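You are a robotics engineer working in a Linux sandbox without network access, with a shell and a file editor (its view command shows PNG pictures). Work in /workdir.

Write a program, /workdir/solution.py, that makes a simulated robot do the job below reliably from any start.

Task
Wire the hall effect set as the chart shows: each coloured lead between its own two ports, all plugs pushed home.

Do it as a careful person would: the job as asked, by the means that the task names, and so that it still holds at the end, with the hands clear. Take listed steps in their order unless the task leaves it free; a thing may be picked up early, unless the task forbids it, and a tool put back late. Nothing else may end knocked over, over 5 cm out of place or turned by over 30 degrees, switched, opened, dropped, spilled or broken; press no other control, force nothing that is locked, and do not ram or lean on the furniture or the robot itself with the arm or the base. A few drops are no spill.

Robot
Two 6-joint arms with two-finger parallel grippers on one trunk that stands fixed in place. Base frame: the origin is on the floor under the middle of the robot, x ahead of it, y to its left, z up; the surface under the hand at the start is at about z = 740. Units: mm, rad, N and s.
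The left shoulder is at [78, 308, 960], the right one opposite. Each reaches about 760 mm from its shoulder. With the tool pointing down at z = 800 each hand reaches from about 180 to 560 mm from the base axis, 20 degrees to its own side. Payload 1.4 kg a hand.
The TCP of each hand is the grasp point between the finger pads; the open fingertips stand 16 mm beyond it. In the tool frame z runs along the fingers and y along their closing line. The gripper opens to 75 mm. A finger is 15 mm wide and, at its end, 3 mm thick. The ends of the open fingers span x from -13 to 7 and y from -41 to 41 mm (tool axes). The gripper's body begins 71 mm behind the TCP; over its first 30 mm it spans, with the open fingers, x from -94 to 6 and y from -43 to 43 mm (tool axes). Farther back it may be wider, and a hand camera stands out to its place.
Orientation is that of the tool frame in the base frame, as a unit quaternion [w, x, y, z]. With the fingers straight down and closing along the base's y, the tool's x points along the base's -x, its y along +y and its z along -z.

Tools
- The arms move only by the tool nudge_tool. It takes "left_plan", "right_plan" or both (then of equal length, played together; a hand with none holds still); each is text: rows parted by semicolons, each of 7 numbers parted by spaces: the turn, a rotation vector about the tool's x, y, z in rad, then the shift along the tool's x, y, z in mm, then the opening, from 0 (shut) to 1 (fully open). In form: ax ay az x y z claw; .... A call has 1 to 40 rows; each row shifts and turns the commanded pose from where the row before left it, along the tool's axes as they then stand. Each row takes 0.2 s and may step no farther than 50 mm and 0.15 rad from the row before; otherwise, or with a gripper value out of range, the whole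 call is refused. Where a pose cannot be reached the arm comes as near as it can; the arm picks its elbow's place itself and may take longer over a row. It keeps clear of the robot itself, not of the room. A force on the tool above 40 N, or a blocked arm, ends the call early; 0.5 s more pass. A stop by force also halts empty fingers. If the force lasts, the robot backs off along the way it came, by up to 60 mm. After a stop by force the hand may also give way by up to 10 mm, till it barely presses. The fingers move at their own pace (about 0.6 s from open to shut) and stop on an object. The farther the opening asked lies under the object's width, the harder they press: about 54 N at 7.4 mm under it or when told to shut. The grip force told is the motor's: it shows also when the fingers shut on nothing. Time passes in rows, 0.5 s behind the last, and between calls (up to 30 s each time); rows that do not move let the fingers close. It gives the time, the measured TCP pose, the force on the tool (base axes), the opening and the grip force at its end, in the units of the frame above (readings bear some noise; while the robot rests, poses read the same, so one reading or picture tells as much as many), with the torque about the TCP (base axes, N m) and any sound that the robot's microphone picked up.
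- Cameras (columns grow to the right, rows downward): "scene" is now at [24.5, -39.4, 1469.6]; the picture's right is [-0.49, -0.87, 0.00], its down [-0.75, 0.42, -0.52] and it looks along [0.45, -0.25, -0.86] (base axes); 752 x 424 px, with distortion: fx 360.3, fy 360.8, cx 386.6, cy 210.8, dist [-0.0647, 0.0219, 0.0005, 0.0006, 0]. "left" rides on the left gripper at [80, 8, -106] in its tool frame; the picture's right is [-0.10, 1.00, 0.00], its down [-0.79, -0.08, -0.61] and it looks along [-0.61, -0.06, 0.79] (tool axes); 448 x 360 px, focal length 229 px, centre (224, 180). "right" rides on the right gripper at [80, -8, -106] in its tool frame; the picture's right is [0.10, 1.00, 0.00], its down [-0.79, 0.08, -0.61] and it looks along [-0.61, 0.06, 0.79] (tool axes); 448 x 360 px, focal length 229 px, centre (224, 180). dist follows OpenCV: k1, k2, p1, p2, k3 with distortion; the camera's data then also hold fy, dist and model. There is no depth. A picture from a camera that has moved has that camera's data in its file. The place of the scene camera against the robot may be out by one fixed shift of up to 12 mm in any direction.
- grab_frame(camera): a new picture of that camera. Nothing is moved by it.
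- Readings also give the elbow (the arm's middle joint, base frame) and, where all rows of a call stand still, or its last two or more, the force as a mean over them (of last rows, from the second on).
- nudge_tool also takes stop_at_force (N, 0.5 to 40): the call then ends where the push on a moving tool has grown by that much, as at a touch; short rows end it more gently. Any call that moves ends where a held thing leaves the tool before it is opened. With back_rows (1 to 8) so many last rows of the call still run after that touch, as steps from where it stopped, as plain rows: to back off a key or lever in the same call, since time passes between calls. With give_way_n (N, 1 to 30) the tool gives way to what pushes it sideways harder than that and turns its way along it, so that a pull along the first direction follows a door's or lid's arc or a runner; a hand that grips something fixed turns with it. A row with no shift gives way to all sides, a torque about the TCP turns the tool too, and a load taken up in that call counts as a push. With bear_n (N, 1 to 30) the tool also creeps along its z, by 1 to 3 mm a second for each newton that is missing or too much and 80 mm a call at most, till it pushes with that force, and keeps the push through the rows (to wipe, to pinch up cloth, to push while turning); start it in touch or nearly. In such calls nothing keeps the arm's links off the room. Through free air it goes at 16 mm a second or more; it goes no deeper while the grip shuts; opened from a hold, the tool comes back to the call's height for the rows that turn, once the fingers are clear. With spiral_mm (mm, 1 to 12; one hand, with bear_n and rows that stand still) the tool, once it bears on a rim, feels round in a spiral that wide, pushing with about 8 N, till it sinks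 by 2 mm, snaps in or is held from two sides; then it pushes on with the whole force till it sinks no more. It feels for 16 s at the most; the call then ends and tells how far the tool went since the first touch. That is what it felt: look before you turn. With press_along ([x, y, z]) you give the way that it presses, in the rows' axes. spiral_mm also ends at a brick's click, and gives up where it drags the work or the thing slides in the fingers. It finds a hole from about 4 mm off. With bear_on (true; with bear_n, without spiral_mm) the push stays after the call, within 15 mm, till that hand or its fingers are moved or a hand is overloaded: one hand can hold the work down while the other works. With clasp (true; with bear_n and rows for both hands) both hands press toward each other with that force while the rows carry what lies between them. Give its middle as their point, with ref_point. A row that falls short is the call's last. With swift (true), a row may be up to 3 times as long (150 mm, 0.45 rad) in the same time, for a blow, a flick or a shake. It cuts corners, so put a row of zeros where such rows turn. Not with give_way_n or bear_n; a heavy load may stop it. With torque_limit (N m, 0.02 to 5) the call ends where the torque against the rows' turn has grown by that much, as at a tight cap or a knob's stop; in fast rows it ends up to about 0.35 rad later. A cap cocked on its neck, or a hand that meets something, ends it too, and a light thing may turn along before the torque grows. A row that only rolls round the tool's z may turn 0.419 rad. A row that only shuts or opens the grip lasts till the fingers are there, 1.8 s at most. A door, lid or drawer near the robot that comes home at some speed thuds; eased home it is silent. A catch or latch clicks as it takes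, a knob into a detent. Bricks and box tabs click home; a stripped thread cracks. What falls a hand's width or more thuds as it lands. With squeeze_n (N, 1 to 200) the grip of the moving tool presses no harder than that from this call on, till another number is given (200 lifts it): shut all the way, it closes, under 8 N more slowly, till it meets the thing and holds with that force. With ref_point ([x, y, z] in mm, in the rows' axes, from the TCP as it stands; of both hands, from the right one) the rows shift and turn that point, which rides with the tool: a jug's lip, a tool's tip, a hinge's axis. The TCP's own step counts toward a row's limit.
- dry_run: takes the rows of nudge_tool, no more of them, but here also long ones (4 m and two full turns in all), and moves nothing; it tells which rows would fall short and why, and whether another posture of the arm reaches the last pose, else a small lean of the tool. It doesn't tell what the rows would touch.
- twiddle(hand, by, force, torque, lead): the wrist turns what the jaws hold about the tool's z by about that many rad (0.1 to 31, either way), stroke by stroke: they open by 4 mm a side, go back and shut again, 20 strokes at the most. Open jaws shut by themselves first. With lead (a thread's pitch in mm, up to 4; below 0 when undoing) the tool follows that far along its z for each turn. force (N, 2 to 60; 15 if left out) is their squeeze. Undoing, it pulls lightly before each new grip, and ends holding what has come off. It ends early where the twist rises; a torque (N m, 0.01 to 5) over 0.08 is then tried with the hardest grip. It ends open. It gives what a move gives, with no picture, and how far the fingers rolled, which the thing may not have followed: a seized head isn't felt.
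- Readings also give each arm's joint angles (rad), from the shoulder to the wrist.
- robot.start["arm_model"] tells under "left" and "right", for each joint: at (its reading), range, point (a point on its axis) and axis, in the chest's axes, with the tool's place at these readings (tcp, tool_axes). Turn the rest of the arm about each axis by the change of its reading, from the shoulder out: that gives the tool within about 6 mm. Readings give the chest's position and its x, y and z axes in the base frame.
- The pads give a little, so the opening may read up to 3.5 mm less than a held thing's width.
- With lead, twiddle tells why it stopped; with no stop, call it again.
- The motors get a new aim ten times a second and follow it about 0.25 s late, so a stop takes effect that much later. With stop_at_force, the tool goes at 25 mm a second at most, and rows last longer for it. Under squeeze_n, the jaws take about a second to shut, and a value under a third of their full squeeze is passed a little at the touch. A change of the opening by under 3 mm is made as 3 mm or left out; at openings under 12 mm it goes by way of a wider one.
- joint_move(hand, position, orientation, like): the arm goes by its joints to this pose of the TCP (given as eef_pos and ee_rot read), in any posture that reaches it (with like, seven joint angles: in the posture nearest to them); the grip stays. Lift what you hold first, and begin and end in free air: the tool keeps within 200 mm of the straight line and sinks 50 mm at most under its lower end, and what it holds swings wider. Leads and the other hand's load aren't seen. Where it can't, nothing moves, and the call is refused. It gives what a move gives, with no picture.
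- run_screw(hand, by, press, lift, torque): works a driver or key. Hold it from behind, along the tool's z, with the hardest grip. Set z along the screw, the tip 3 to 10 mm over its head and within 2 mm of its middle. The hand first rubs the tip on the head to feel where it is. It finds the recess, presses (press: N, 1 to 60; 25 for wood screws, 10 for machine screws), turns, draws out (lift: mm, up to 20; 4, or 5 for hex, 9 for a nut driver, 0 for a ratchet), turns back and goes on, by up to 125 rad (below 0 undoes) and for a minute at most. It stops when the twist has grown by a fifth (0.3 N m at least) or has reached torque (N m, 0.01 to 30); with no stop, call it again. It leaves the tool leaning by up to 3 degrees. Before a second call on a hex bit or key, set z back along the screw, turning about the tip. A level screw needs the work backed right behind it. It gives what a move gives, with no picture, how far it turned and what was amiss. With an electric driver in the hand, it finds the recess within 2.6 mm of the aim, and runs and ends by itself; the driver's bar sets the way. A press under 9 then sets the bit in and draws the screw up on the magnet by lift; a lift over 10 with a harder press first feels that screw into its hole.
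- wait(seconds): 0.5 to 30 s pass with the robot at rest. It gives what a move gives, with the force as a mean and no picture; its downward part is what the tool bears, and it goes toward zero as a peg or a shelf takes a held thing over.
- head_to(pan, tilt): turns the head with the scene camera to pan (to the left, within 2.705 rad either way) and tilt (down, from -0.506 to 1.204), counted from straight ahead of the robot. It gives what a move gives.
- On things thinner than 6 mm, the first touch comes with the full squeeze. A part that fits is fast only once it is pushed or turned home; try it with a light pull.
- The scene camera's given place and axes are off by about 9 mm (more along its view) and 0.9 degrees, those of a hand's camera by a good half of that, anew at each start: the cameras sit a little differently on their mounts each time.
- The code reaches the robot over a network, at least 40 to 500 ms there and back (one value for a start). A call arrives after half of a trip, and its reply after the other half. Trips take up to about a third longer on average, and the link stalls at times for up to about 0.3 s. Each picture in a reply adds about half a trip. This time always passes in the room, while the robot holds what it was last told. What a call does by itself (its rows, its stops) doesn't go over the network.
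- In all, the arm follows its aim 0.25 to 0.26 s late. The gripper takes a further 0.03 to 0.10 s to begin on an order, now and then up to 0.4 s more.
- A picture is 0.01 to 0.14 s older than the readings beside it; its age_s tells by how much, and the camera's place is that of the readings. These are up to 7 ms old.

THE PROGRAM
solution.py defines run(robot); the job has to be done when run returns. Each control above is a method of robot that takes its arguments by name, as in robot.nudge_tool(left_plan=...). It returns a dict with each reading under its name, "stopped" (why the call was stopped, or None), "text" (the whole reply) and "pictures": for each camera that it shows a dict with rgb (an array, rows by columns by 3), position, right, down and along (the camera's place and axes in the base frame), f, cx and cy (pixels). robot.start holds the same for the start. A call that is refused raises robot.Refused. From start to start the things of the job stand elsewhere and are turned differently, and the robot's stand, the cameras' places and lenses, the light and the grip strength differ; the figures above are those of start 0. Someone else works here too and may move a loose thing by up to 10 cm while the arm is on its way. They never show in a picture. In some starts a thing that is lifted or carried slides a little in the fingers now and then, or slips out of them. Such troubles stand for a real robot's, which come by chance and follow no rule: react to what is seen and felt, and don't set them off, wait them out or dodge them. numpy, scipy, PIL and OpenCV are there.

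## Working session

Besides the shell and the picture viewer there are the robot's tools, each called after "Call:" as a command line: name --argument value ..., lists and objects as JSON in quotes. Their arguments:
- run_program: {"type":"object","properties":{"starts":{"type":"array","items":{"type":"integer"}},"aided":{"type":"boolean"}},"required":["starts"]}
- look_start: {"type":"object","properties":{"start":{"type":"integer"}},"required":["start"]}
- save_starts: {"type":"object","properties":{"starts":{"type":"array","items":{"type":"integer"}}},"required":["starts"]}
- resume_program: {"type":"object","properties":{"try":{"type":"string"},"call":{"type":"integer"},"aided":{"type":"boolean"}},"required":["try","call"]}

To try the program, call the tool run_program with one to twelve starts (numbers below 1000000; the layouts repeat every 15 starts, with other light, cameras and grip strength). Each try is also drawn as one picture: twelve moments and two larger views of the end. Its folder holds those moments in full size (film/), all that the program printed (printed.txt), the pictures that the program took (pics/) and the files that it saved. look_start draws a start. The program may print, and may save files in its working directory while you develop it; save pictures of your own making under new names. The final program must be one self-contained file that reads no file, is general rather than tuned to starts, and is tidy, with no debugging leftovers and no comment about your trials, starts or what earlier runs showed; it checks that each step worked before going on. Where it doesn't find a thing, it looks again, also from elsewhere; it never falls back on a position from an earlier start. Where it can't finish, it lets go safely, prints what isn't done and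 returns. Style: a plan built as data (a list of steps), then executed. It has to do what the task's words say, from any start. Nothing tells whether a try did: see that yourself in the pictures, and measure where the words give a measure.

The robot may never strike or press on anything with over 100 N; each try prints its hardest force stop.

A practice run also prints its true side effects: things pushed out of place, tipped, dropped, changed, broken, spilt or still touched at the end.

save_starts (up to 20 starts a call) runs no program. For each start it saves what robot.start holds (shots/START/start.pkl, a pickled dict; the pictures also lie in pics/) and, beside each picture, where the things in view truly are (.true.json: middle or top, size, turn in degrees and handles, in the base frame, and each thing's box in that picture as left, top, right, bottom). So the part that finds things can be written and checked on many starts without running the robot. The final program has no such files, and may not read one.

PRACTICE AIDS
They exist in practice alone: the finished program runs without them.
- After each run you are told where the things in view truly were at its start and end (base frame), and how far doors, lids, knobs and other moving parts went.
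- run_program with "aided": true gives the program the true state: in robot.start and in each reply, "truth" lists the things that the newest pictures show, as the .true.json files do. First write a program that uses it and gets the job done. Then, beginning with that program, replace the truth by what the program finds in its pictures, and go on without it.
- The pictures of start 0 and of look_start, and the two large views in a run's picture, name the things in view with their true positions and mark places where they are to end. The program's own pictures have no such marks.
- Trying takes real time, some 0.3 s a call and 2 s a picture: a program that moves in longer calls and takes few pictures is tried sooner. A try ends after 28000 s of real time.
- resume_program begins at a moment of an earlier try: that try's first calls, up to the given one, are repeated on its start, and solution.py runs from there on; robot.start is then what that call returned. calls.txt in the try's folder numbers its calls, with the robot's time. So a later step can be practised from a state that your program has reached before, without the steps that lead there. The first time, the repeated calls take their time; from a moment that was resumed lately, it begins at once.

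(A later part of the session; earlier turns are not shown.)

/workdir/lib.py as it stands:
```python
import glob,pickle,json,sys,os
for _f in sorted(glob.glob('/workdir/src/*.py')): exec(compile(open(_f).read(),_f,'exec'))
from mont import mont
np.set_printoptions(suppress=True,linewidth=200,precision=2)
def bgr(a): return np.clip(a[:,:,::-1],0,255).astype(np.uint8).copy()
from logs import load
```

```bash
cd /workdir; cat src/e_arm.py src/f_plan.py
```

```text
# ---------------------------------------------------------------- the arms

JOINTS = [0, 1, 3, 4, 5, 6]                                            # places of the real joints in the readings
STIFFNESS = np.array([80e3, 80e3, 80e3, 10e3, 10e3, 10e3])             # N mm / rad
FRICTION_LAG = np.array([0.007, 0.026, 0.019, 0.026, 0.018, 0.016])    # rad, first guess of what a joint trails by
JOINT_TOLERANCE = np.array([0.0008, 0.001, 0.001, 0.002, 0.002, 0.006])
JOINT_MARGIN = np.array([0.1, 0.1, 0.1, 0.14, 0.14, 0.16])
STRAIGHT_ELBOW = 0.62                                                  # rad, the elbow is kept more bent than this
ASTRAY = 8.0                                                           # mm, more than friction leaves the tool off its goal
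FULL_OPENING = 75.0
OFFSET, GAIN, PLAY, LOCAL, MOUNT, BENCH = (slice(k, k + 6) for k in range(0, 36, 6))
ERROR_SPREAD = np.r_[[0.025, 0.04, 0.04, 0.06, 0.06, 0.06], [0.025] * 6, [0.0015] * 6,
                     [0.002, 0.0015, 0.0015, 0.003, 0.003, 0.003], [4, 4, 4, 0.007, 0.007, 0.007], [22, 18, 3, 0.001, 0.001, 0.018]]


class Trouble(Exception):
    """A step did not work out; the message says what was seen or felt."""


class Chain:
    """Kinematics of one arm in the base frame."""

    def __init__(self, model, chest):
        self.axes = np.array([unit(model["axis"][j]) for j in JOINTS])
        self.points = np.array([model["point"][j] for j in JOINTS]) + chest
        self.zero = np.array([model["at"][j] for j in JOINTS])
        u, _, vt = np.linalg.svd(np.array(model["tool_axes"]).T)
        self.tool = pose(np.array(model["tcp"]) + chest, u @ vt)
        self.low, self.high = np.array([model["range"][j] for j in JOINTS]).T

    def frames(self, q):
        """Tool pose, joint axes and points on them."""
        rotation, shift = np.eye(3), np.zeros(3)
        axes, points = np.empty((6, 3)), np.empty((6, 3))
        for j in range(6):
            axes[j], points[j] = rotation @ self.axes[j], rotation @ self.points[j] + shift
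            rotation = rotation @ turn(self.axes[j] * (q[j] - self.zero[j]))
            shift = points[j] - rotation @ self.points[j]
        return pose(shift, rotation) @ self.tool, axes, points

    def forward(self, q):
        return self.frames(q)[0]

    def jacobian(self, q):
        tool, axes, points = self.frames(q)
        return tool, np.vstack([np.cross(axes, tool[:3, 3] - points).T, axes.T])

    def solve(self, target, q):
        """Joint angles for a pose, in the posture of q; None where they would come near a limit."""
        q = np.array(q, float)
        for _ in range(18):
            tool, jacobian = self.jacobian(q)
            step = np.linalg.lstsq(jacobian, difference(target, tool), rcond=None)[0]
            size = np.abs(step).max()
            q += step * min(1.0, 0.5 / max(size, 1e-9))
            q[2] = max(q[2], STRAIGHT_ELBOW)
            if size < 1e-4:
                return q if np.all((q > self.low + JOINT_MARGIN) & (q < self.high - JOINT_MARGIN)) else None
        return None


class Calibration:
    """A Kalman filter over what makes an arm's readings differ from where it is on the bench.

    Each joint has an offset, a gain error, some play, and a local error that fades as the arm travels.
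    """

    def __init__(self, chain, camera, middle):
        self.chain, self.camera, self.middle = chain, camera, middle
        self.bench = np.eye(4)
        self.errors = np.zeros(len(ERROR_SPREAD))
        self.errors[PLAY] = 0.002
        self.doubt = np.diag(ERROR_SPREAD ** 2)

    def joints(self, errors, q, taken_up):
        return q + errors[OFFSET] + errors[LOCAL] + errors[GAIN] * (q - self.middle) - errors[PLAY] * taken_up

    def reading(self, joints, taken_up):
        errors = self.errors
        return (joints - errors[OFFSET] - errors[LOCAL] + errors[GAIN] * self.middle + errors[PLAY] * taken_up) / (1 + errors[GAIN])

    def bench_pose(self, errors):
        return self.bench @ small_pose(errors[BENCH])

    def tool(self, errors, q, taken_up):
        return inverse(self.bench_pose(errors)) @ self.chain.forward(self.joints(errors, q, taken_up))

    def mount(self, errors):
        return self.camera @ small_pose(errors[MOUNT])

    def travel(self, angle):
        kept = np.ones(len(self.errors))
        kept[LOCAL] = math.exp(-angle / 0.5)
        self.errors = self.errors * kept
        self.doubt = self.doubt * np.outer(kept, kept) + np.diag(ERROR_SPREAD ** 2 * (1 - kept ** 2))

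    def spread(self, measure):
        """Standard deviations of a function of the errors."""
        root = np.linalg.cholesky(self.doubt)
        value = measure(self.errors)
        return np.linalg.norm([(measure(self.errors + 0.01 * column) - value) * 100 for column in root.T], axis=0)

    def learn(self, misfit, limit=5.0):
        """Takes in a measurement, given as its misfit in standard deviations, unless it is too far from all that is known."""
        root = np.linalg.cholesky(self.doubt)
        fit = least_squares(lambda z: np.r_[z, misfit(self.errors + root @ z)], np.zeros(len(root)), method="lm", max_nfev=400)
        count = len(fit.fun) - len(root)
        if 2 * fit.cost > limit ** 2 + 2 * count:
            return False
        self.errors = self.errors + root @ fit.x
        self.doubt = root @ np.linalg.inv(fit.jac.T @ fit.jac) @ root.T
        return True


class Arm:
    """One arm, steered in the bench frame, with its errors and its friction made up for joint by joint."""

    def __init__(self, robot, side):
        self.robot, self.side, self.outward = robot, side, 1 if side == "left" else -1
        self.chain = Chain(robot.start["arm_model"][side], np.round(robot.start["chest position"]))
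        self.sounds, self.sockets, self.other = [], {}, None
        self.read(robot.start)
        self.command, self.opening = self.q.copy(), FULL_OPENING
        self.lag = {1: FRICTION_LAG.copy(), -1: -FRICTION_LAG}
        self.middle = self.chain.solve(pose([430, self.outward * 170, 800], hand_rotation(0, 0.5)), [0.3, 0.4, 1.9, 0.4, 1.6, 0])
        self.parked = self.chain.solve(pose([230, self.outward * 480, 980], hand_rotation(self.outward * 0.6, 0)), self.middle)
        camera = inverse(self.chain.forward(self.q)) @ camera_pose(robot.start["pictures"][side])
        self.calibration = Calibration(self.chain, camera, self.middle)

    # where the arm is

    def read(self, reply):
        """Takes in the readings; the tool's pose is read more finely than the joints, so it refines them."""
        self.reply = reply
        self.sounds += [line for line in reply["text"].splitlines() if line.startswith("heard")]
        q = np.array(reply[self.side + "_joint angles"])[JOINTS]
        tool, jacobian = self.chain.jacobian(q)
        read = pose(reply[self.side + "_eef_pos"], from_quaternion(reply[self.side + "_ee_rot"]))
        weights = np.array([10, 10, 10, 1000, 1000, 1000.0])
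        rows = np.vstack([jacobian * weights[:, None], np.eye(6) * 1200])
        self.q = q + np.linalg.lstsq(rows, np.r_[difference(read, tool) * weights, np.zeros(6)], rcond=None)[0]
        self.width = reply[self.side + "_grip_width"]

    @property
    def taken_up(self):
        """To which side each joint's play is taken up."""
        return np.clip((self.command - self.q) / FRICTION_LAG * 2, -1, 1)

    @property
    def joints(self):
        return self.calibration.joints(self.calibration.errors, self.q, self.taken_up)

    @property
    def tool(self):
        return self.calibration.tool(self.calibration.errors, self.q, self.taken_up)

    @property
    def mount(self):
        return self.calibration.mount(self.calibration.errors)

    @property
    def bench(self):
        return self.calibration.bench_pose(self.calibration.errors)

    def solve(self, tool, near=None):
        return self.chain.solve(self.bench @ tool, self.middle if near is None else near)

    # commands

    def rows(self, commands, longest=1.0):
        """Rows of nudge_tool that lead the commanded pose through these joint angles."""
        rows, last = [], self.chain.forward(self.command)
        for command in commands:
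            start, goal = last, self.chain.forward(command)
            step = difference(goal, start) / longest
            count = max(1, math.ceil(max(np.linalg.norm(step[:3]) / 48, np.linalg.norm(step[3:]) / 0.145)))
            for k in range(1, count + 1):
                following = between(start, goal, k / count)
                local = inverse(last) @ following
                numbers = [*turn_vector(local[:3, :3]), *local[:3, 3], self.opening / FULL_OPENING]
                rows.append(" ".join(f"{n:.6f}" for n in numbers))
                last = following
        return rows

    def play(self, commands):
        """Runs the commands; where the robot cuts them short, takes up its command anew and raises Trouble."""
        commands = [np.clip(c, self.chain.low + 0.005, self.chain.high - 0.005) for c in commands]
        rows, before = self.rows(commands), self.q
        for first in range(0, len(rows), 40):
            self.read(self.robot.nudge_tool(**{self.side + "_plan": ";".join(rows[first:first + 40])}))
            amiss = self.reply["stopped"] or next((line for line in self.reply["text"].splitlines() if "out of reach" in line), None)
            if amiss:
                self.hold_here()
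                raise Trouble(f"{self.side} arm: {amiss}")
        self.command = commands[-1]
        self.calibration.travel(np.linalg.norm(self.q - before))

    def has_heard(self, word):
        return any(word in sound for sound in self.sounds)

    def hold_here(self):
        """Makes the pose where the arm is its commanded pose; the robot does the same to the other arm."""
        tool = self.chain.forward(self.q)
        self.command = self.q.copy()
        try:
            self.read(self.robot.joint_move(hand=self.side, position=[float(v) for v in tool[:3, 3]],
                                            orientation=to_quaternion(tool[:3, :3]),
                                            like=self.reply[self.side + "_joint angles"]))
        except self.robot.Refused as refusal:
            print(f"{self.side} arm: {refusal}")
        self.other.read(self.reply)
        self.other.command = self.other.q.copy()

    def lead(self, path):
        """Commands that make the joints follow a path, each ahead of it by its lag, and the way each joint goes last."""
        commands, command, expected, ways = [], self.command.copy(), self.joints, np.zeros(6, int)
        for joints in path:
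            moving = np.abs(joints - expected) > JOINT_TOLERANCE
            ways = np.where(moving, np.sign(joints - expected), ways)
            command = np.where(moving, self.command_for(joints, ways), command)
            expected = np.where(moving, joints, expected)
            commands.append(command)
        return commands, ways

    def command_for(self, joints, ways):
        return self.calibration.reading(joints, ways) + np.where(ways > 0, self.lag[1], self.lag[-1]) * np.abs(ways)

    def follow(self, path, rest=1):
        """Follows a path of joint angles. Where it comes to rest, it goes again if it is astray, or else learns the joints' lags anew."""
        before = self.q
        commands, ways = self.lead(path)
        self.play(commands + commands[-1:] * rest)
        if rest and np.linalg.norm(difference(self.chain.forward(self.joints), self.chain.forward(path[-1]))[:3]) > ASTRAY:
            self.hold_here()
            self.play(self.lead(self.timed([self.joints, path[-1]], 100.0))[0])
        elif rest:
            for way in (1, -1):
                seen = way * np.clip(way * (self.command - self.q), 0.3 * FRICTION_LAG, 2 * FRICTION_LAG)
                moved = (ways == way) & (way * (self.q - before) > 0.004) & (way * (path[-1] - path[len(path) // 2]) >= 0)
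                self.lag[way] = np.where(moved, 0.4 * self.lag[way] + 0.6 * seen, self.lag[way])

    def route(self, waypoints, start=None):
        """Joint angles along straight lines through waypoints (poses or joint angles); None if one is out of reach."""
        path = [self.joints if start is None else start]
        for waypoint in waypoints:
            first, last = path[-1], waypoint if waypoint.ndim == 1 else self.solve(waypoint)
            if last is None:
                return None
            ends = self.chain.forward(first), self.chain.forward(last)
            count = math.ceil(np.linalg.norm(difference(*ends)[:3]) / 70)
            for share in np.arange(1, count) / max(count, 1):
                plain = first + (last - first) * share
                straight = self.chain.solve(pose(between(*ends, share)[:3, 3], self.chain.forward(plain)[:3, :3]), plain)
                path.append(plain if straight is None or np.abs(straight - plain).max() > 0.6 else straight)
            path.append(last)

    def timed(self, path, speed):
        """A path cut into rows, eased in and out; speed is the top speed in mm a second."""
        tools = [self.chain.forward(joints) for joints in path]
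        steps = [difference(b, a) for a, b in zip(tools, tools[1:])]
        lengths = np.r_[0, np.cumsum([max(np.linalg.norm(s[:3]), 330 * np.linalg.norm(s[3:]), 1e-6) for s in steps])]
        count = math.ceil(lengths[-1] / (speed * 0.2)) + 2
        pace = np.minimum(np.minimum(np.arange(1, count + 1) / 2, np.arange(count, 0, -1) / 3), 1)
        along = np.cumsum(pace) / pace.sum() * lengths[-1]
        return np.stack([np.interp(along, lengths, angles) for angles in np.transpose(path)], axis=1)

    def move(self, *waypoints, speed=220.0, rest=1):
        path = self.route(waypoints)
        if path is None:
            raise Trouble(f"{self.side} arm cannot reach {np.round(waypoints[-1][:3, 3])}")
        self.follow(self.timed(path, speed), rest)

    def can_move(self, *waypoints):
        """Whether the waypoints are in reach, with the arm clear of the robot itself."""
        path = self.route(waypoints)
        if path is None:
            return False
        readings = [self.calibration.reading(joints, 0) for joints in path[1::-(-len(path) // 30)]] + [self.calibration.reading(path[-1], 0)]
        return "fall short" not in self.robot.dry_run(**{self.side + "_plan": ";".join(self.rows(readings, 20))})["text"]

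    def press(self, tools, way, force, point):
        """Goes through poses against a contact at a point of the tool, pushing with force N along way."""
        way, joints, ways, commands = self.bench[:3, :3] @ way, self.joints, self.taken_up, []
        for tool in tools:
            last, joints = joints, self.solve(tool, joints)
            if joints is None:
                raise Trouble(f"{self.side} arm is at the end of its reach")
            frame, jacobian = self.chain.jacobian(joints)
            motion = np.linalg.solve(jacobian, np.r_[way, 0, 0, 0]) + (joints - last if commands else 0)
            ways = np.where(np.abs(motion) > 2e-4, np.sign(motion), ways)
            load = jacobian.T @ np.r_[way, np.cross(frame[:3, :3] @ point, way)] * force / STIFFNESS
            commands.append(self.command_for(joints, ways) + load)
        self.play(commands * 2 if len(commands) == 1 else commands)

    def relax(self):
        """Eases off any push."""
        self.play([self.command + (self.q - self.command) * share for share in (0.4, 0.75, 1.0)])

    def grip(self, opening):
        """Works the fingers; a jolt as they meet something halts them, so then they are told again."""
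        self.opening = opening
        try:
            self.play([self.command] * 2)
        except Trouble:
            self.play([self.command] * 2)

    def learn_table(self, q, taken_up):
        """Refines the calibration by readings at which the fingertips stood on the table."""
        self.calibration.learn(lambda errors: apply(self.calibration.tool(errors, q, taken_up), FINGER_TIP * [1, 0, 1])[2:] / 1.2, 3.0)

    # looking

    def look(self, open_ports, empty=True):
        """A picture of the hand's camera in the bench frame; the sockets and fingertips in it refine the calibration."""
        calibration, q, taken_up = self.calibration, self.q, self.taken_up
        view = View(self.robot.grab_frame(camera=self.side)["pictures"][self.side], self.mount)

        def camera(errors):
            return calibration.tool(errors, q, taken_up) @ calibration.mount(errors)

        if empty:
            spread = calibration.spread(lambda errors: view.moved(calibration.mount(errors)).project(FINGER_TIP)).max()
            tips = find_fingertips(view, self.width, int(min(4 + 3 * spread, 22)))
            points = np.array([on_finger(FINGER_TIP, self.width, way) for way in tips])
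            if tips:
                calibration.learn(lambda errors: (view.moved(calibration.mount(errors)).project(points) - list(tips.values())).ravel() / 0.7)
        hidden = hand_mask(view.moved(self.mount), self.width)
        view = view.moved(camera(calibration.errors))
        ahead = view.frame[:3, 3] * [0, 1, 0] + UP * PORT_HEIGHT
        doubt = 0.015 + 3.5 * calibration.spread(lambda errors: unit(apply(inverse(camera(errors)), ahead))).max()
        steps = int(calibration.spread(lambda errors: camera(errors)[:1, 3])[0] / 7)
        self.sockets = max((find_sockets(view.moved(shifted(view.frame, AHEAD * 17 * step)), hidden, open_ports, doubt)
                            for step in sorted(range(-steps, steps + 1), key=abs)), key=len)
        ports, pixels = list(self.sockets), list(self.sockets.values())
        enough = len(ports) >= (1 if doubt < 0.06 else 2 if doubt < 0.12 else 4) and (doubt < 0.12 or len(set(ON_STAGE[ports])) == 2)
        if not (enough and calibration.learn(lambda errors: (view.moved(camera(errors)).project(PORTS[ports]) - pixels).ravel() / 0.6)):
            self.sockets = {}
        return view.moved(camera(calibration.errors)), hidden


# ---------------------------------------------------------------- choosing grips and places

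BEST_TILT, PLUG_TILTS, CORD_TILTS = 0.5, (0.5, 0.6, 0.4, 0.7, 0.3), (0.25, 0.45)
PIN = AHEAD * PIN_TIP
PIN_DEPTH = PIN_TIP - SLEEVE_END
DROOP = 1.0                   # mm by which a plug sinks in the fingers once it is lifted
NEAREST_CAMERA = 196.0        # mm ahead of the trunk's axis that a low hand's camera has to stay


def hand_is_clear(tool, opening, filled, margin=4.0):
    """Whether the hand keeps off the boxes and off the plugs in the filled ports."""
    shares = np.linspace(0, 1, 6)[:, None, None]
    edges = [np.vstack([FINGER_END[:4], FINGER_ROOT[:4]]), np.vstack([FINGER_END[[6, 7, 4, 5]], FINGER_ROOT[[7, 5, 6, 4]]])]
    finger = (edges[0] * shares + edges[1] * (1 - shares)).reshape(-1, 3)
    camera = grid([62, 98], [-24, 24], [-122, -90])
    x, y, z = apply(tool, np.vstack([on_finger(finger, opening, 1), on_finger(finger, opening, -1), PALM, camera])).T
    boxes = (x > -margin) & (np.abs(y) < ROW_END + margin) & (z < BOX_HEIGHT + margin + 45 * ((np.abs(y) < 25) & (x > 25)))
    plugs = [(np.abs(y - PORTS[port, 1]) < 9) & (x > -75) & (z < PORT_HEIGHT + 9) for port in filled]
    return not (boxes.any() or np.any(plugs))


class Grip:
    """A way for an arm to take a lying plug or cord: from behind, or backward, with the hand on the side of the pin."""

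    def __init__(self, arm, piece, tilt, backward=False):
        self.arm, self.piece, self.tilt, self.backward = arm, piece, tilt, backward
        self.aside, self.opening, self.risk = 0.0, 2 * piece.radius + 11, 0.0
        if piece.lead:
            self.along, self.cost = 0.0, 4.5 + 2 * tilt + backward + piece.lead / 70
        else:
            self.along = 5.0 if backward else -11.0 - 15 * max(BEST_TILT - tilt, 0)
            self.cost = 6 * abs(tilt - BEST_TILT) + 1.5 * backward

    def tool(self, raised=0.0):
        """The tool's pose with the fingertips so far over the table."""
        rotation = hand_rotation(self.piece.yaw + math.pi * self.backward, self.tilt)
        x, y, _ = apply(self.piece.frame, [self.along, self.aside, 0])
        return pose([x, y, raised - (rotation @ FINGER_TIP)[2]], rotation)

    def held(self, tool=None):
        """The piece's pose in the tool frame once the fingers, standing on the table, have closed on it and lifted it."""
        tool = self.tool() if tool is None else shifted(tool, -UP * apply(tool, FINGER_TIP * [1, 0, 1])[2])
        lying = inverse(tool) @ shifted(self.piece.frame, -UP * DROOP)
        axis, side = unit(lying[:3, 0] * [1, 0, 1]), LEFT * np.sign(lying[1, 1])
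        return pose(lying[:3, 3] * [1, 0, 1], np.array([axis, side, np.cross(axis, side)]).T)

    def moved_to(self, piece):
        """The grip as it stands when the hand has laid what it holds there."""
        moved = copy.copy(self)
        moved.piece, moved.aside, moved.opening = piece, 0.0, 2 * piece.radius + 9
        return moved

    def is_possible(self, filled):
        arm = self.arm
        if not hand_is_clear(self.tool(), self.opening, filled):
            return False
        joints = [arm.solve(self.tool(raised)) for raised in (-4, 60)]
        if any(q is None for q in joints):
            return False
        self.cost += 3 * max(1.0 - joints[0][2], 0) + 0.5 * abs(joints[0][5])
        return apply(arm.chain.forward(arm.calibration.reading(joints[0], 0)), arm.mount[:3, 3])[0] > NEAREST_CAMERA

    def avoid(self, view, shares, slop):
        """Shifts and narrows the grip away from other cords; gives the risk of pinching one that remains."""
        alongs, asides, radius = np.arange(-34, 35.0), np.arange(-22, 23.0), self.piece.radius
        points = grid(alongs, asides, [CORD_RADIUS + 0.5 - self.piece.position[2]]).reshape(len(alongs), len(asides), 3)
        around = clutter(view, shares, self.piece, points, slop)
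        options = []
        for shift in (0, -3, -6, 3, 7) if self.backward or self.piece.lead else (0, -3, -6):
            forward = (alongs - self.along - shift) * (-1 if self.backward else 1)
            under = np.clip(np.minimum(forward + 2, 12 - forward) / slop + 1, 0, 1)[:, None]
            sides = [min((10 * np.max(around * under * (way * asides > radius) * np.clip((gap + 2 - way * asides) / slop + 1, 0, 1))
                          + 6 * math.exp((radius - gap) / 1.7) + 0.02 * gap, gap) for gap in radius + np.array([2.5, 3.5, 5, 7]))
                     for way in (1, -1)]
            options.append((sides[0][0] + sides[1][0] + 0.1 * abs(shift), shift, sides[0][1], sides[1][1]))
        risk, shift, left, right = min(options)
        self.along, self.aside, self.opening = self.along + shift, (left - right) / 2, left + right
        return risk + 3 * around[np.abs(alongs) < 14][:, np.abs(asides) < 3].mean(axis=1).max()


def aimed(held, port, roll, depth, shift=(0.0, 0.0), lean=(0.0, 0.0)):
    """The tool's pose with the held plug's pin so deep in a port, the hand rolled about the pin and leant about its tip."""
    return pose(PORTS[port] + [depth, *shift], turn([0, *lean]) @ turn([roll, 0, 0])) @ pose(-PIN) @ inverse(held)


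def roll_for(arm, held, port):
    """The roll toward its own side with which an arm reaches a port at ease, and its cost; None if it cannot."""
    options = []
    for roll in -arm.outward * np.array([0.0, 0.2, 0.4, 0.55]):
        if 0.24 < held[2, 0] < 0.74 and hand_is_clear(aimed(held, port, roll, PIN_DEPTH), 11, [], 0.0):
            joints = arm.solve(aimed(held, port, roll, PIN_DEPTH + 6))
            if joints is not None and joints[2] > 0.75:
                options.append((4 * abs(roll) + 12 * max(1.1 - joints[2], 0), roll))
    return min(options)[::-1] if options else None


def uncrossed(one, other, port, other_port):
    """Whether two plugs of a lead lie in the order of their ports, so that wiring them twists no loop into the cord."""
    return (one[1] - other[1]) * (PORTS[port, 1] - PORTS[other_port, 1]) > 0


def likeliest_shift(guesses, misses):
    """Where on the box's front to put the pin next, from weighted guesses at the hole's place and the places that were missed."""
    shifts = grid(*[np.arange(-8, 8.1, 0.5)] * 2)
    belief = sum(weight * (1 + np.sum(((shifts - guess) / [1.3, 1.8]) ** 2, axis=1) / 4) ** -3 for guess, weight in guesses)
    for miss in misses:
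        belief *= 1 - 0.9 / (1 + np.exp((np.linalg.norm(shifts - miss, axis=1) - 1.8) / 0.4))
    return shifts[cv2.GaussianBlur(belief.reshape(33, 33), (0, 0), 2.6, borderType=cv2.BORDER_CONSTANT).argmax()]


def felt_at(held, camera, depth):
    """A held plug's pose, corrected along the camera's line of sight where its pin met the box at an unlikely depth."""
    sight = (held[:3, 3] - camera[:3, 3]) * [1, 0, 1]
    return shifted(held, sight * (np.clip(depth, -2.5, 1.0) - depth) / (sight @ held[:3, 0]))


def laying_path(grip, tail, toward):
    """Tool poses that let the hanging plug down at tail and lay its cord behind it, bending toward a point."""
    arm = grip.arm
    side = math.copysign(1, apply(inverse(tail.frame), toward)[1])
    shoulder = apply(inverse(arm.bench), arm.chain.points[0])
    poses = []
    for height, back, aside, tilt in ((465, 0, 0, 1.2), (420, 0, 0, 1.2), (385, 40, 0, 1.1), (325, 105, 0, 1.0),
                                      (255, 130, 35, 0.8), (175, 100, 90, 0.65)):
        point = apply(tail.frame, [24 - back, side * aside, height - SLEEVE_RADIUS])
        yaw = math.atan2(*(point - shoulder)[1::-1]) * min(height / 420, 1)
        poses.append(pose(point + heading(yaw) * (-45 if grip.backward else 32), hand_rotation(yaw, tilt)))
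    return poses


def raising_path(arm, tool):
    """Tool poses that lift a lead straight up from where its plug was taken, as far as the arm reaches."""
    shoulder = apply(inverse(arm.bench), arm.chain.points[0])
    place = tool[:3, 3] * [1, 1, 0]
    yaw = math.atan2(*(place - shoulder)[1::-1])
    poses = [pose(place + UP * height, hand_rotation(yaw, tilt)) for height, tilt in ((200, 0.7), (340, 0.95), (465, 1.2))]
    return [p for p in poses if arm.solve(p) is not None]


def looking_along(arm, y):
    """The tool's pose with its camera over the plugs at y, looking along the row toward the other arm."""
    rotation = turn(-LEFT * 0.4) @ hand_rotation(-arm.outward * math.pi / 2, 0.45)
    return pose([-16, y, 104] - (rotation @ arm.mount[:3, 3]) * [1, 1, 0], rotation)


def tethered(point, piece, anchors):
    """The nearest point to which a piece of a lead can go without pulling at an end that is plugged in."""
    for anchor in anchors:
        point = anchor + (point - anchor) * min(1.0, (CORD_LENGTH - 25 - piece.lead) / np.linalg.norm(point - anchor))
    return point
```

```bash
cd /workdir; cat dev/harness.py dev/m1.py; cat sm2.sh; cat replay.py; cat ends.py
```

```text
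import pickle, time, sys
np.set_printoptions(suppress=True, linewidth=200, precision=2)
LOG = []
FILES = [open('log.pkl', 'wb')]
def flush(keep=0):
    while len(LOG) > keep:
        if FILES[-1].tell() > 25e6: FILES[-1].close(); FILES.append(open(f'log{len(FILES)}.pkl', 'wb'))
        pickle.dump(LOG.pop(0), FILES[-1])
    FILES[-1].flush()
HOME = {}
def watch(spy):
    job = JOBS[-1] if JOBS else None
    if not (job and job.bench is not None and spy.truth): return
    for t in spy.truth:
        if not t['name'].endswith(' plug'): continue
        p = apply(inverse(job.bench), t['centre'])
        for port in job.filled:
            colour = next(c for c in COLOURS if port in job.chart[c])
            if t['name'].startswith(colour) and abs(p[1] - PORTS[port, 1]) < 22 and abs(p[2] - 35) < 12 and p[0] > -50:
                if HOME.get(port) != t['centre'][0]:
                    if port in HOME or t['centre'][0] % 50 != 43: print(f'    MOVED #{spy.calls} {colour} {PORT_NAMES[port]} {HOME.get(port)} -> {t["centre"]}')
                    HOME[port] = t['centre'][0]
JOBS = []
_init = Job.__init__
def init(self, robot): _init(self, robot); JOBS.append(self)
Job.__init__ = init
def note(kind, **kw): flush(6); LOG.append(dict(kind=kind, **kw))
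class Spy:
    def __init__(self, robot):
        self.robot, self.start, self.Refused = robot, robot.start, robot.Refused; self.time = 0; self.calls = 0; self.job = None; self.truth = robot.start.get('truth'); pickle.dump(robot.start, FILES[0])
    def __getattr__(self, name):
        def call(**kw):
            r = getattr(self.robot, name)(**kw); self.calls += 1
            self.time = r.get('time', self.time); self.truth = r.get('truth', self.truth)
            if name == 'grab_frame': self.pic = r['pictures'][kw['camera']]; note('pic', cam=kw['camera'], pic=self.pic, truth=r.get('truth'), call=self.calls, time=self.time)
            else: note('call', name=name, kw=kw, call=self.calls, time=self.time, reply={k: v for k, v in r.items() if k != 'pictures'})
            watch(self)
            for line in r.get('text', '').splitlines():
                if line.startswith('heard') and 'snap' not in line: print('   ', self.calls, line)
            if r.get('stopped') and 'blocked' not in r['stopped']: print('   ', self.calls, r['stopped'][:100])
            return r
        return call
_look = Arm.look
def look(self, *a, **k):
    before = self.tool; e0 = self.calibration.errors.copy(); d0 = self.calibration.doubt.copy()
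    v, h = _look(self, *a, **k)
    LOG[-1].update(q=self.q.copy(), c=self.command.copy(), width=self.width, frame=v.frame, tool=self.tool, before=before, mount=self.mount, bench=self.bench, bench0=self.calibration.bench, sockets=self.sockets, errors=self.calibration.errors.copy(), e0=e0, d0=d0, args=(a, k))
    return v, h
Arm.look = look
_follow = Arm.follow
def follow(self, path, rest=1):
    q0, c0, j0, lag = self.q.copy(), self.command.copy(), self.joints, {w: l.copy() for w, l in self.lag.items()}
    n = self.robot.calls
    _follow(self, path, rest)
    if self.robot.calls > n + 2: print(f'    astray #{n + 1} {self.side} now', difference(self.chain.forward(self.joints), self.chain.forward(path[-1]))[:3].round(0))
    note('move', side=self.side, q0=q0, c0=c0, j0=j0, lag=lag, path=np.array(path), q=self.q.copy(), c=self.command.copy(), joints=self.joints, rest=rest, time=self.reply['time'],
         err=difference(self.chain.forward(self.joints), self.chain.forward(path[-1])))
Arm.follow = follow
def save(robot): flush()
def truth_of(job):
    a = job.arm; T = [t for t in (job.robot.truth or []) if t['name'] == job.grip.piece.colour + ' plug']
    if not T: return None
    tcp = a.chain.forward(a.q)[:3, 3]; t = min(T, key=lambda t: np.linalg.norm(np.array(t['centre']) - tcp))
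    return t['centre'], t['yaw'], t.get('tilt')
def traced(name):
    f = getattr(Job, name)
    def g(self, *a, **k):
        d = a[0]
        if isinstance(d, Grip): d = f'{d.arm.side} {d.piece} tilt {d.tilt} back {d.backward} cost {d.cost:.1f}' + f' lead {d.piece.lead:.0f} plug {d.piece.plug().position[:2].round()}' * bool(d.piece.lead)
        elif isinstance(d, list): d = d[0][:3, 3]
        print(f'[{self.robot.time:.0f} #{self.robot.calls}] {name} {d}'); note('step', name=name, arg=str(d), call=self.robot.calls, time=self.robot.time)
        r = f(self, *a, **k)
        if name == 'pick' and (self.grip.risk > 2 or self.grip.piece.lead): print(f'    held risk {self.grip.risk:.1f} width {self.arm.width}')
        return r
    setattr(Job, name, g)
for _n in ('pick', 'lift_out', 'set_down', 'draw_out', 'insert', 'reseat', 'press_again', 'clear', 'start_over'): traced(_n)
FIT = []
_fit = fit_held_plug
def fit_held_plug(view, ground, colour, held):
    r = _fit(view, ground, colour, held); FIT[:] = r; return r
_measure = Job.look_at_plug
def look_at_plug(self, taken, least):
    r = _measure(self, taken, least); d = inverse(taken) @ FIT[0]
    for l in LOG[-1:]:
        if l['kind'] == 'pic': l.update(held0=taken.copy(), held=self.held.copy(), colour=self.grip.piece.colour, true=truth_of(self), fit=FIT[1])
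    LOOK[:] = [f'#{self.robot.calls} fit {FIT[1]:.2f} pitch {math.degrees(math.asin(d[2, 0])):.0f} pin {(apply(d, PIN) - PIN).round(1)} sock {len(self.arm.sockets)}']
    if not (r and roll_for(self.arm, self.held, 5 if self.arm.outward > 0 else 6)): print('    look', *LOOK, truth_of(self) or '', self.arm.width)
    return r
Job.look_at_plug = look_at_plug
SEQ, LOOK, TOUCH = [], [], []
_shove = Job.shove
def shove(self, port, roll, force, wiggle=None):
    TOUCH[:] = self.pin_in(port), truth_of(self)
    d = _shove(self, port, roll, force, wiggle)
    if force == 3 and d >= 11: print('    nothing met', PORT_NAMES[port], d)
    SEQ.append(f"{force}{'W' if wiggle == WIDE_WIGGLE else ''}:{d:.1f}" + '!' * bool(self.arm.has_heard('snap')) + (f"({(truth_of(self)[0][0] - 18) % 50 - 25:.0f})" if truth_of(self) else ''))
    return d
Job.shove = shove
_sinks = Job.sinks_in
def sinks_in(self, port, roll, met):
    t0, tr0 = TOUCH; SEQ[:] = SEQ[-1:]
    r = _sinks(self, port, roll, met)
    note('push', port=port, side=self.arm.side, roll=roll, touch=t0, true0=tr0, seq=list(SEQ), ok=r, true1=truth_of(self), colour=self.grip.piece.colour, held=self.held.copy(), call=self.robot.calls)
    print('    try', PORT_NAMES[port], *LOOK, 'roll', abs(roll), 'touch', t0.round(1), tr0 or '', *SEQ, 'IN' if r else 'miss'); SEQ.clear()
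    return r
Job.sinks_in = sinks_in
_home = Job.push_home
def push_home(self, port, roll):
    r = _home(self, port, roll); print('    home', *SEQ, *['UNSEATED'] * (not r)); note('home', seq=list(SEQ), port=port, colour=self.grip.piece.colour); SEQ.clear()
    return r
Job.push_home = push_home
_pull = Job.pull_out
def pull_out(self, port, roll, forces):
    r = _pull(self, port, roll, forces); print('    pull', *SEQ, 'OUT' if r else 'STAYS', truth_of(self) or ''); SEQ.clear()
    return r
Job.pull_out = pull_out
_report = Job.report
def report(self):
    _report(self); self.robot.job = self
    for v, _ in itertools.islice(self.scene_views(), 1): pass
Job.report = report
_gaps = Job.gaps
def gaps(self, ports):
    r = _gaps(self, ports); print(f'    gaps #{self.robot.calls}', *[f'{PORT_NAMES[p]} {r[p]:.2f}' if p in r else f'{PORT_NAMES[p]} ?' for p in ports]); return r
Job.gaps = gaps
import traceback
_run = run
def run(robot):
    robot = Spy(robot)
    try:
        _run(robot)
        end = f'FILLED {len(robot.job.filled)} time {robot.time:.0f} calls {robot.calls}'
    except Exception as e:
        print(traceback.format_exc()); end = 'CRASH ' + repr(e)[:150]
    finally: save(robot)
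    print(' ' * 2600)
    print(end)
#!/bin/bash
# troubles only, short
for r in runs/$1_*; do echo "== ${r#runs/}: picks $(grep -c '] pick' $r/printed.txt) lifts $(grep -c '] lift_out' $r/printed.txt) draws $(grep -c '] draw_out' $r/printed.txt) tries $(grep -c '  try ' $r/printed.txt) in $(grep -c ' IN$' $r/printed.txt) close $(grep -c 'too close' $r/printed.txt) again $(grep -c press_again $r/printed.txt)"; grep -v -E '^\[.*(pick|lift_out|insert|set_down|draw_out|press_again)|^    try|^    held|^    home.*[0-9!b)] *$|^ *$|too close|^FILLED|^    gaps[^?]*$|stopped in row' $r/printed.txt | cut -c1-140 | tail -${2:-14}; done
# replay.py RUN(017_24) CALL [srcdir] : replays a logged try offline and writes the job's state at that call to states/RUN_CALL.py
import glob,pickle,sys,os,base64,zlib
from logs import load
run_name,upto=sys.argv[1],int(sys.argv[2])
src=sys.argv[3] if len(sys.argv)>3 else '/tmp/src_'+run_name.split('_')[0]
for _f in sorted(glob.glob(src+'/*.py')): exec(compile(open(_f).read(),_f,'exec'))
st,LOG=load('runs/'+run_name.replace('_','_start'))
calls=[l for l in LOG if l['kind'] in('call','pic')]
class Done(BaseException): pass
class Fake:
    class Refused(Exception): pass
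    start=st; n=0
    def __getattr__(self,name):
        def call(**kw):
            if self.n>=upto: raise Done()
            l=calls[self.n]
            if name!=l.get('name','grab_frame'):
                print('mismatch at',self.n+1,name,l.get('name')); raise self.Refused('x')
            self.n+=1
            if l['kind']=='pic': return dict(pictures={l['cam']:l['pic']},text='')
            return l['reply']
        return call
JOBS=[]
_init=Job.__init__
def init(self,robot): _init(self,robot); JOBS.append(self)
Job.__init__=init
try: run(Fake())
except Done: pass
job=JOBS[0]; job.robot=None; job.seen=None
for a in job.arms: a.robot=None
os.makedirs('states',exist_ok=True)
open(f'states/{run_name}_{upto}.py','w').write('STATE = '+repr(base64.b64encode(zlib.compress(pickle.dumps(job))).decode())+'\n')
print(job.filled, job.grip and job.grip.piece, job.grip and job.arm.side)
# ends.py RUNPREFIX : last scene picture of each run, warped
from lib import *
import glob
ims=[]
for pre in sys.argv[1:]:
  for run in sorted(glob.glob('runs/'+pre.replace('_','_start')+'*')):
    try: st,LOG=load(run)
    except Exception as e: print(run,e); continue
    l=[l for l in LOG if l['kind']=='pic' and l['cam']=='scene'][-1]
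    v=View(l['pic']); bench,fit=find_bench(v); v=v.moved(inverse(bench)@v.frame)
    g=plane_grid(np.array([30.,360,20]),-LEFT,-AHEAD,np.arange(0,720,1.2),np.arange(0,300,1.2))
    im=bgr(np.clip(sample(v.rgb,v.project(g))/255,0,1)**.7*255)
    cv2.putText(im,run[5:],(2,12),0,.5,(0,255,255),1); ims.append(im)
mont(ims,3,'v/a.png')
```

```bash
cd /workdir; sed -n 225,246p src/g_job.py; awk 'length>124 {print FILENAME": "FNR": "length}' src/*.py | wc -l; awk 'length>132 {print FILENAME": "FNR": "length}' src/*.py | wc -l
```

```text
            far = any(np.linalg.norm(PORTS[port] - grip.piece.position) > 260 for grip, port in both[:1])
            tangled = far or self.seen.touches(colour, filter(self.anchors, COLOURS))
            choices = (both or choices) if colour in self.freed else ([] if tangled else both)
        for grip, port in choices[:6]:
            if grip.arm.can_move(grip.tool(120), grip.tool()):
                return [(self.pick, grip), (self.insert, port)]
        served = dict(reversed(direct))
        for grip in sorted(grips, key=lambda grip: grip.cost - 1.5 * (grip in served))[:16]:
            if grip.arm.can_move(grip.tool(120), grip.tool()):
                if len(ports) == 1 and grip in served:
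                    return [(self.pick, grip), (self.insert, served[grip])]
                actions = len(ports) == 2 and not grip.piece.lead and self.plan_lift(grip, ports) or self.plan_shift(grip, ports)
                if actions:
                    return [(self.pick, grip), *actions]
        raise Trouble(f"no hand can take the {colour} lead" if grips else f"no part of the {colour} lead is seen within reach")

    # handling a lead

    def pick(self, grip):
        """Takes a lying plug or cord: looks at it from above, sets the fingertips on the table beside it, and closes."""
        self.grip, self.held, self.inspected = grip, None, set()
        arm, expected, daring = grip.arm, grip.piece, SAFE_RISK + 4 * self.failures(grip.piece)
62
29
```

```bash
cd /workdir; grep -h -A6 press_again runs/02[5-9]_*/printed.txt runs/030_*/printed.txt | cut -c1-200 | head -120; grep -h 'gaps' runs/030_start7[34]/printed.txt; grep -h MOVED runs/030_*/printed.txt
```

```text
[832 #469] press_again 4
    home 14:15.5(0) 17:14.7(0) 20:15.3(0) 22:15.4(0) 24:15.2(0) UNSEATED
[874 #486] press_again 5
    home 14:12.8(0) 17:12.8(0) 20:12.7(0) 22:13.2(0) 24:12.4(0) UNSEATED
    gaps #513 SHIELD -0.07 1 0.13 2 0.82
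    gaps #520 3 -0.09 4 -0.13 PROBE 0.22
    gaps #530 HI 0.10 LO -0.13 FIELD -0.03
                                                                                                                                                                                                        
FILLED 12 time 962 calls 532
--
[897 #496] press_again 9
    home 14:12.7(0) 17:12.5(0) 20:12.5(0) 22:12.6(0) 24:12.5(0) UNSEATED
    gaps #526 HI ? LO -0.15 FIELD 0.15
                                                                                                                                                                                                        
FILLED 12 time 959 calls 528
--
[838 #456] press_again 8
    home 14:11.3(0) 17:11.3(0) 20:11.1(0) 22:10.9(0) 24:11.1(0) UNSEATED
    MOVED #471 white PROBE 492.0 -> [493.0, -173.0, 776.0]
    gaps #483 3 -0.09 4 0.09 PROBE 0.72
    gaps #493 HI -0.13 LO -0.14 FIELD 0.29
                                                                                                                                                                                                        
FILLED 12 time 914 calls 495
--
[1140 #702] press_again 5
    home 14:10.8(0) 17:11.1(0) 20:11.0(0) 22:10.9(0) 24:10.5(0) UNSEATED
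    gaps #732 SHIELD 0.00 1 ? 2 ?
    gaps #739 3 -0.19 4 -0.07 PROBE 0.25
    gaps #746 HI 0.07 LO -0.25 FIELD 0.70
[1224 #750] pick left red plug at -21, 71, turned -173 tilt 0.6 back True cost 4.5
red lead: the red plug at -21, 71, turned -173 is not there
--
[1494 #945] press_again 5
    home 14:12.2(0) 17:12.2(0) 20:11.7(0) 22:11.7(0) 24:11.6(0) UNSEATED
    gaps #975 SHIELD 0.00 1 ? 2 ?
    gaps #982 3 -0.06 4 -0.10 PROBE 0.17
    gaps #989 HI 0.02 LO -0.18 FIELD 0.78
[1579 #994] pick left red plug at -21, 70, turned -175 tilt 0.6 back True cost 44.6
red lead: the red plug at -21, 70, turned -175 is not there
--
[1762 #1112] press_again 5
    home 14:14.2(0) 17:14.1(0) 20:14.4(0) 22:14.2(0) 24:14.2(0) UNSEATED
    gaps #1142 SHIELD 0.00 1 ? 2 ?
    gaps #1149 3 -0.11 4 -0.07 PROBE 0.18
    gaps #1156 HI 0.30 LO -0.15 FIELD 0.72
[1846 #1160] pick left red cord at -146, 173, turned -128 tilt 0.25 back False cost 44.4 lead 215 plug [-219.   81.]
red lead: the red cord at -137, 165, turned -140 cannot be taken as it lies
--
[2030 #1273] press_again 5
    home 14:15.2(0) 17:15.2(0) 20:15.4(0) 22:15.8(0) 24:15.5(0) UNSEATED
    gaps #1303 SHIELD 0.00 1 ? 2 ?
    gaps #1313 3 -0.02 4 -0.10 PROBE 0.16
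    gaps #1320 HI 0.23 LO -0.23 FIELD 1.12
[2111 #1320] press_again 11
    home 14:13.3(0) 17:13.6(0) 20:13.7(0) 22:13.7(0) 24:13.9(0) UNSEATED
    MOVED #1335 white FIELD 542.0 -> [543.0, -300.0, 776.0]
    gaps #1344 HI -0.18 LO 0.10 FIELD 0.08
Not done: the red lead is not plugged into port 1.
                                                                                                                                                                                                        
FILLED 11 time 2161 calls 1346
--
[1107 #560] press_again 9
    home 14:13.3(0) 17:13.1(0) 20:13.1(0) 22:13.2(0) 24:12.8(0) UNSEATED
    gaps #590 HI ? LO -0.14 FIELD 0.14
                                                                                                                                                                                                        
FILLED 12 time 1173 calls 592
--
[1116 #660] press_again 5
    home 14:11.0(0) 17:11.0(0) 20:10.9(0) 22:10.9(0) 24:10.5(0) UNSEATED
    gaps #690 SHIELD 0.05 1 -0.09 2 ?
    gaps #697 3 -0.01 4 0.01 PROBE 0.89
    gaps #704 HI 0.01 LO -0.16 FIELD 0.59
                                                                                                                                                                                                        
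FILLED 12 time 1202 calls 706
--
[812 #444] press_again 2
    455 stopped in row 14 (right hand): the force on the tool passed its limit at 40 N (the readings are fro
    457 stopped in row 7 (right hand): the force on the tool passed its limit at 40 N (the readings are from
    home 14:17.0(0) 17:17.0(0) 20:16.9(0) 22:17.3(0) 24:16.8(0) UNSEATED
    gaps #468 GUARD -0.27 OUT+ 0.27 OUT- 0.86
    gaps #475 SHIELD 0.04 1 0.79 2 1.59
[880 #475] press_again 5
    home 14:13.3(0) 17:13.4(0) 20:13.1(0) 22:13.2(0) 24:12.9(0) UNSEATED
    gaps #499 SHIELD 0.00 1 1.25 2 1.94
The plug in port 2 stands 1.9 mm short of home.
    gaps #509 3 -0.05 4 0.05 PROBE 1.09
[950 #509] press_again 8
    home 14:16.5(0) 17:16.6(0) 20:16.4(0) 22:16.4(0) 24:16.3(0) UNSEATED
    gaps #533 3 -0.19 4 -0.19 PROBE 0.39
    gaps #543 HI -0.07 LO -0.10 FIELD 0.08
[1015 #543] reseat 5
    home 14:11.3(0) 17:10.9(0) 20:11.2(0) 22:10.8(0) 24:10.8(0) UNSEATED
    560 heard: pop
--
[1113 #595] press_again 2
    608 stopped in row 15 (right hand): the force on the tool passed its limit at 40 N (the readings are fro
    home 14:10.7(0) 17:9.9(0) 20:9.7(0) 22:9.9(0) 24:10.2(0) UNSEATED
    gaps #619 GUARD -0.28 OUT+ 0.28 OUT- 1.05
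    gaps #626 SHIELD -0.19 1 0.68 2 1.83
[1182 #626] press_again 5
    home 14:14.8(0) 17:14.7(0) 20:14.7(0) 22:14.4(0) 24:14.1(0) UNSEATED
    gaps #650 SHIELD -0.31 1 0.31 2 1.63
The plug in port 2 stands 1.6 mm short of home.
    gaps #657 3 -0.29 4 -0.18 PROBE 0.48
    gaps #667 HI -0.07 LO 0.02 FIELD 0.11
[1265 #667] reseat 5
--
[1352 #712] press_again 2
    home 14:12.8(0) 17:12.3(0) 20:11.7(0) 22:12.6(0) 24:12.1(0) UNSEATED
    gaps #736 GUARD -0.30 OUT+ 0.30 OUT- 0.95
    gaps #743 SHIELD -0.27 1 0.27 2 1.39
[1423 #743] press_again 5
    home 14:11.3(0) 17:11.8(0) 20:11.4(0) 22:11.3(0) 24:11.2(0) UNSEATED
    gaps #767 SHIELD -0.18 1 1.01 2 1.88
The plug in port 2 stands 1.9 mm short of home.
    gaps #777 3 -0.24 4 -0.19 PROBE 0.45
    gaps #787 HI -0.19 LO 0.04 FIELD 0.21
[1509 #787] reseat 5
--
[1586 #825] press_again 2
    gaps #468 GUARD -0.10 OUT+ 0.05 OUT- 0.05
    gaps #475 SHIELD 0.04 1 -0.04 2 1.52
    gaps #499 SHIELD -0.25 1 -0.01 2 0.26
    gaps #506 3 -0.28 4 0.14 PROBE 0.46
    gaps #513 HI 0.05 LO -0.15 FIELD 0.10
    gaps #429 GUARD 0.06 OUT+ -0.09 OUT- 0.49
    gaps #436 SHIELD -0.18 1 -0.04 2 0.21
    gaps #443 3 -0.34 4 0.87 PROBE 0.34
    gaps #453 HI -0.24 LO -0.12 FIELD 0.34
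    MOVED #134 white PROBE None -> [492.0, -223.0, 775.0]
    MOVED #482 white PROBE 492.0 -> [493.0, -222.0, 776.0]
    MOVED #271 yellow 2 None -> [542.0, -88.0, 776.0]
    MOVED #421 blue 4 None -> [542.0, -178.0, 776.0]
    MOVED #480 yellow 2 542.0 -> [543.0, -88.0, 776.0]
    MOVED #377 blue 4 None -> [542.0, -178.0, 776.0]
```

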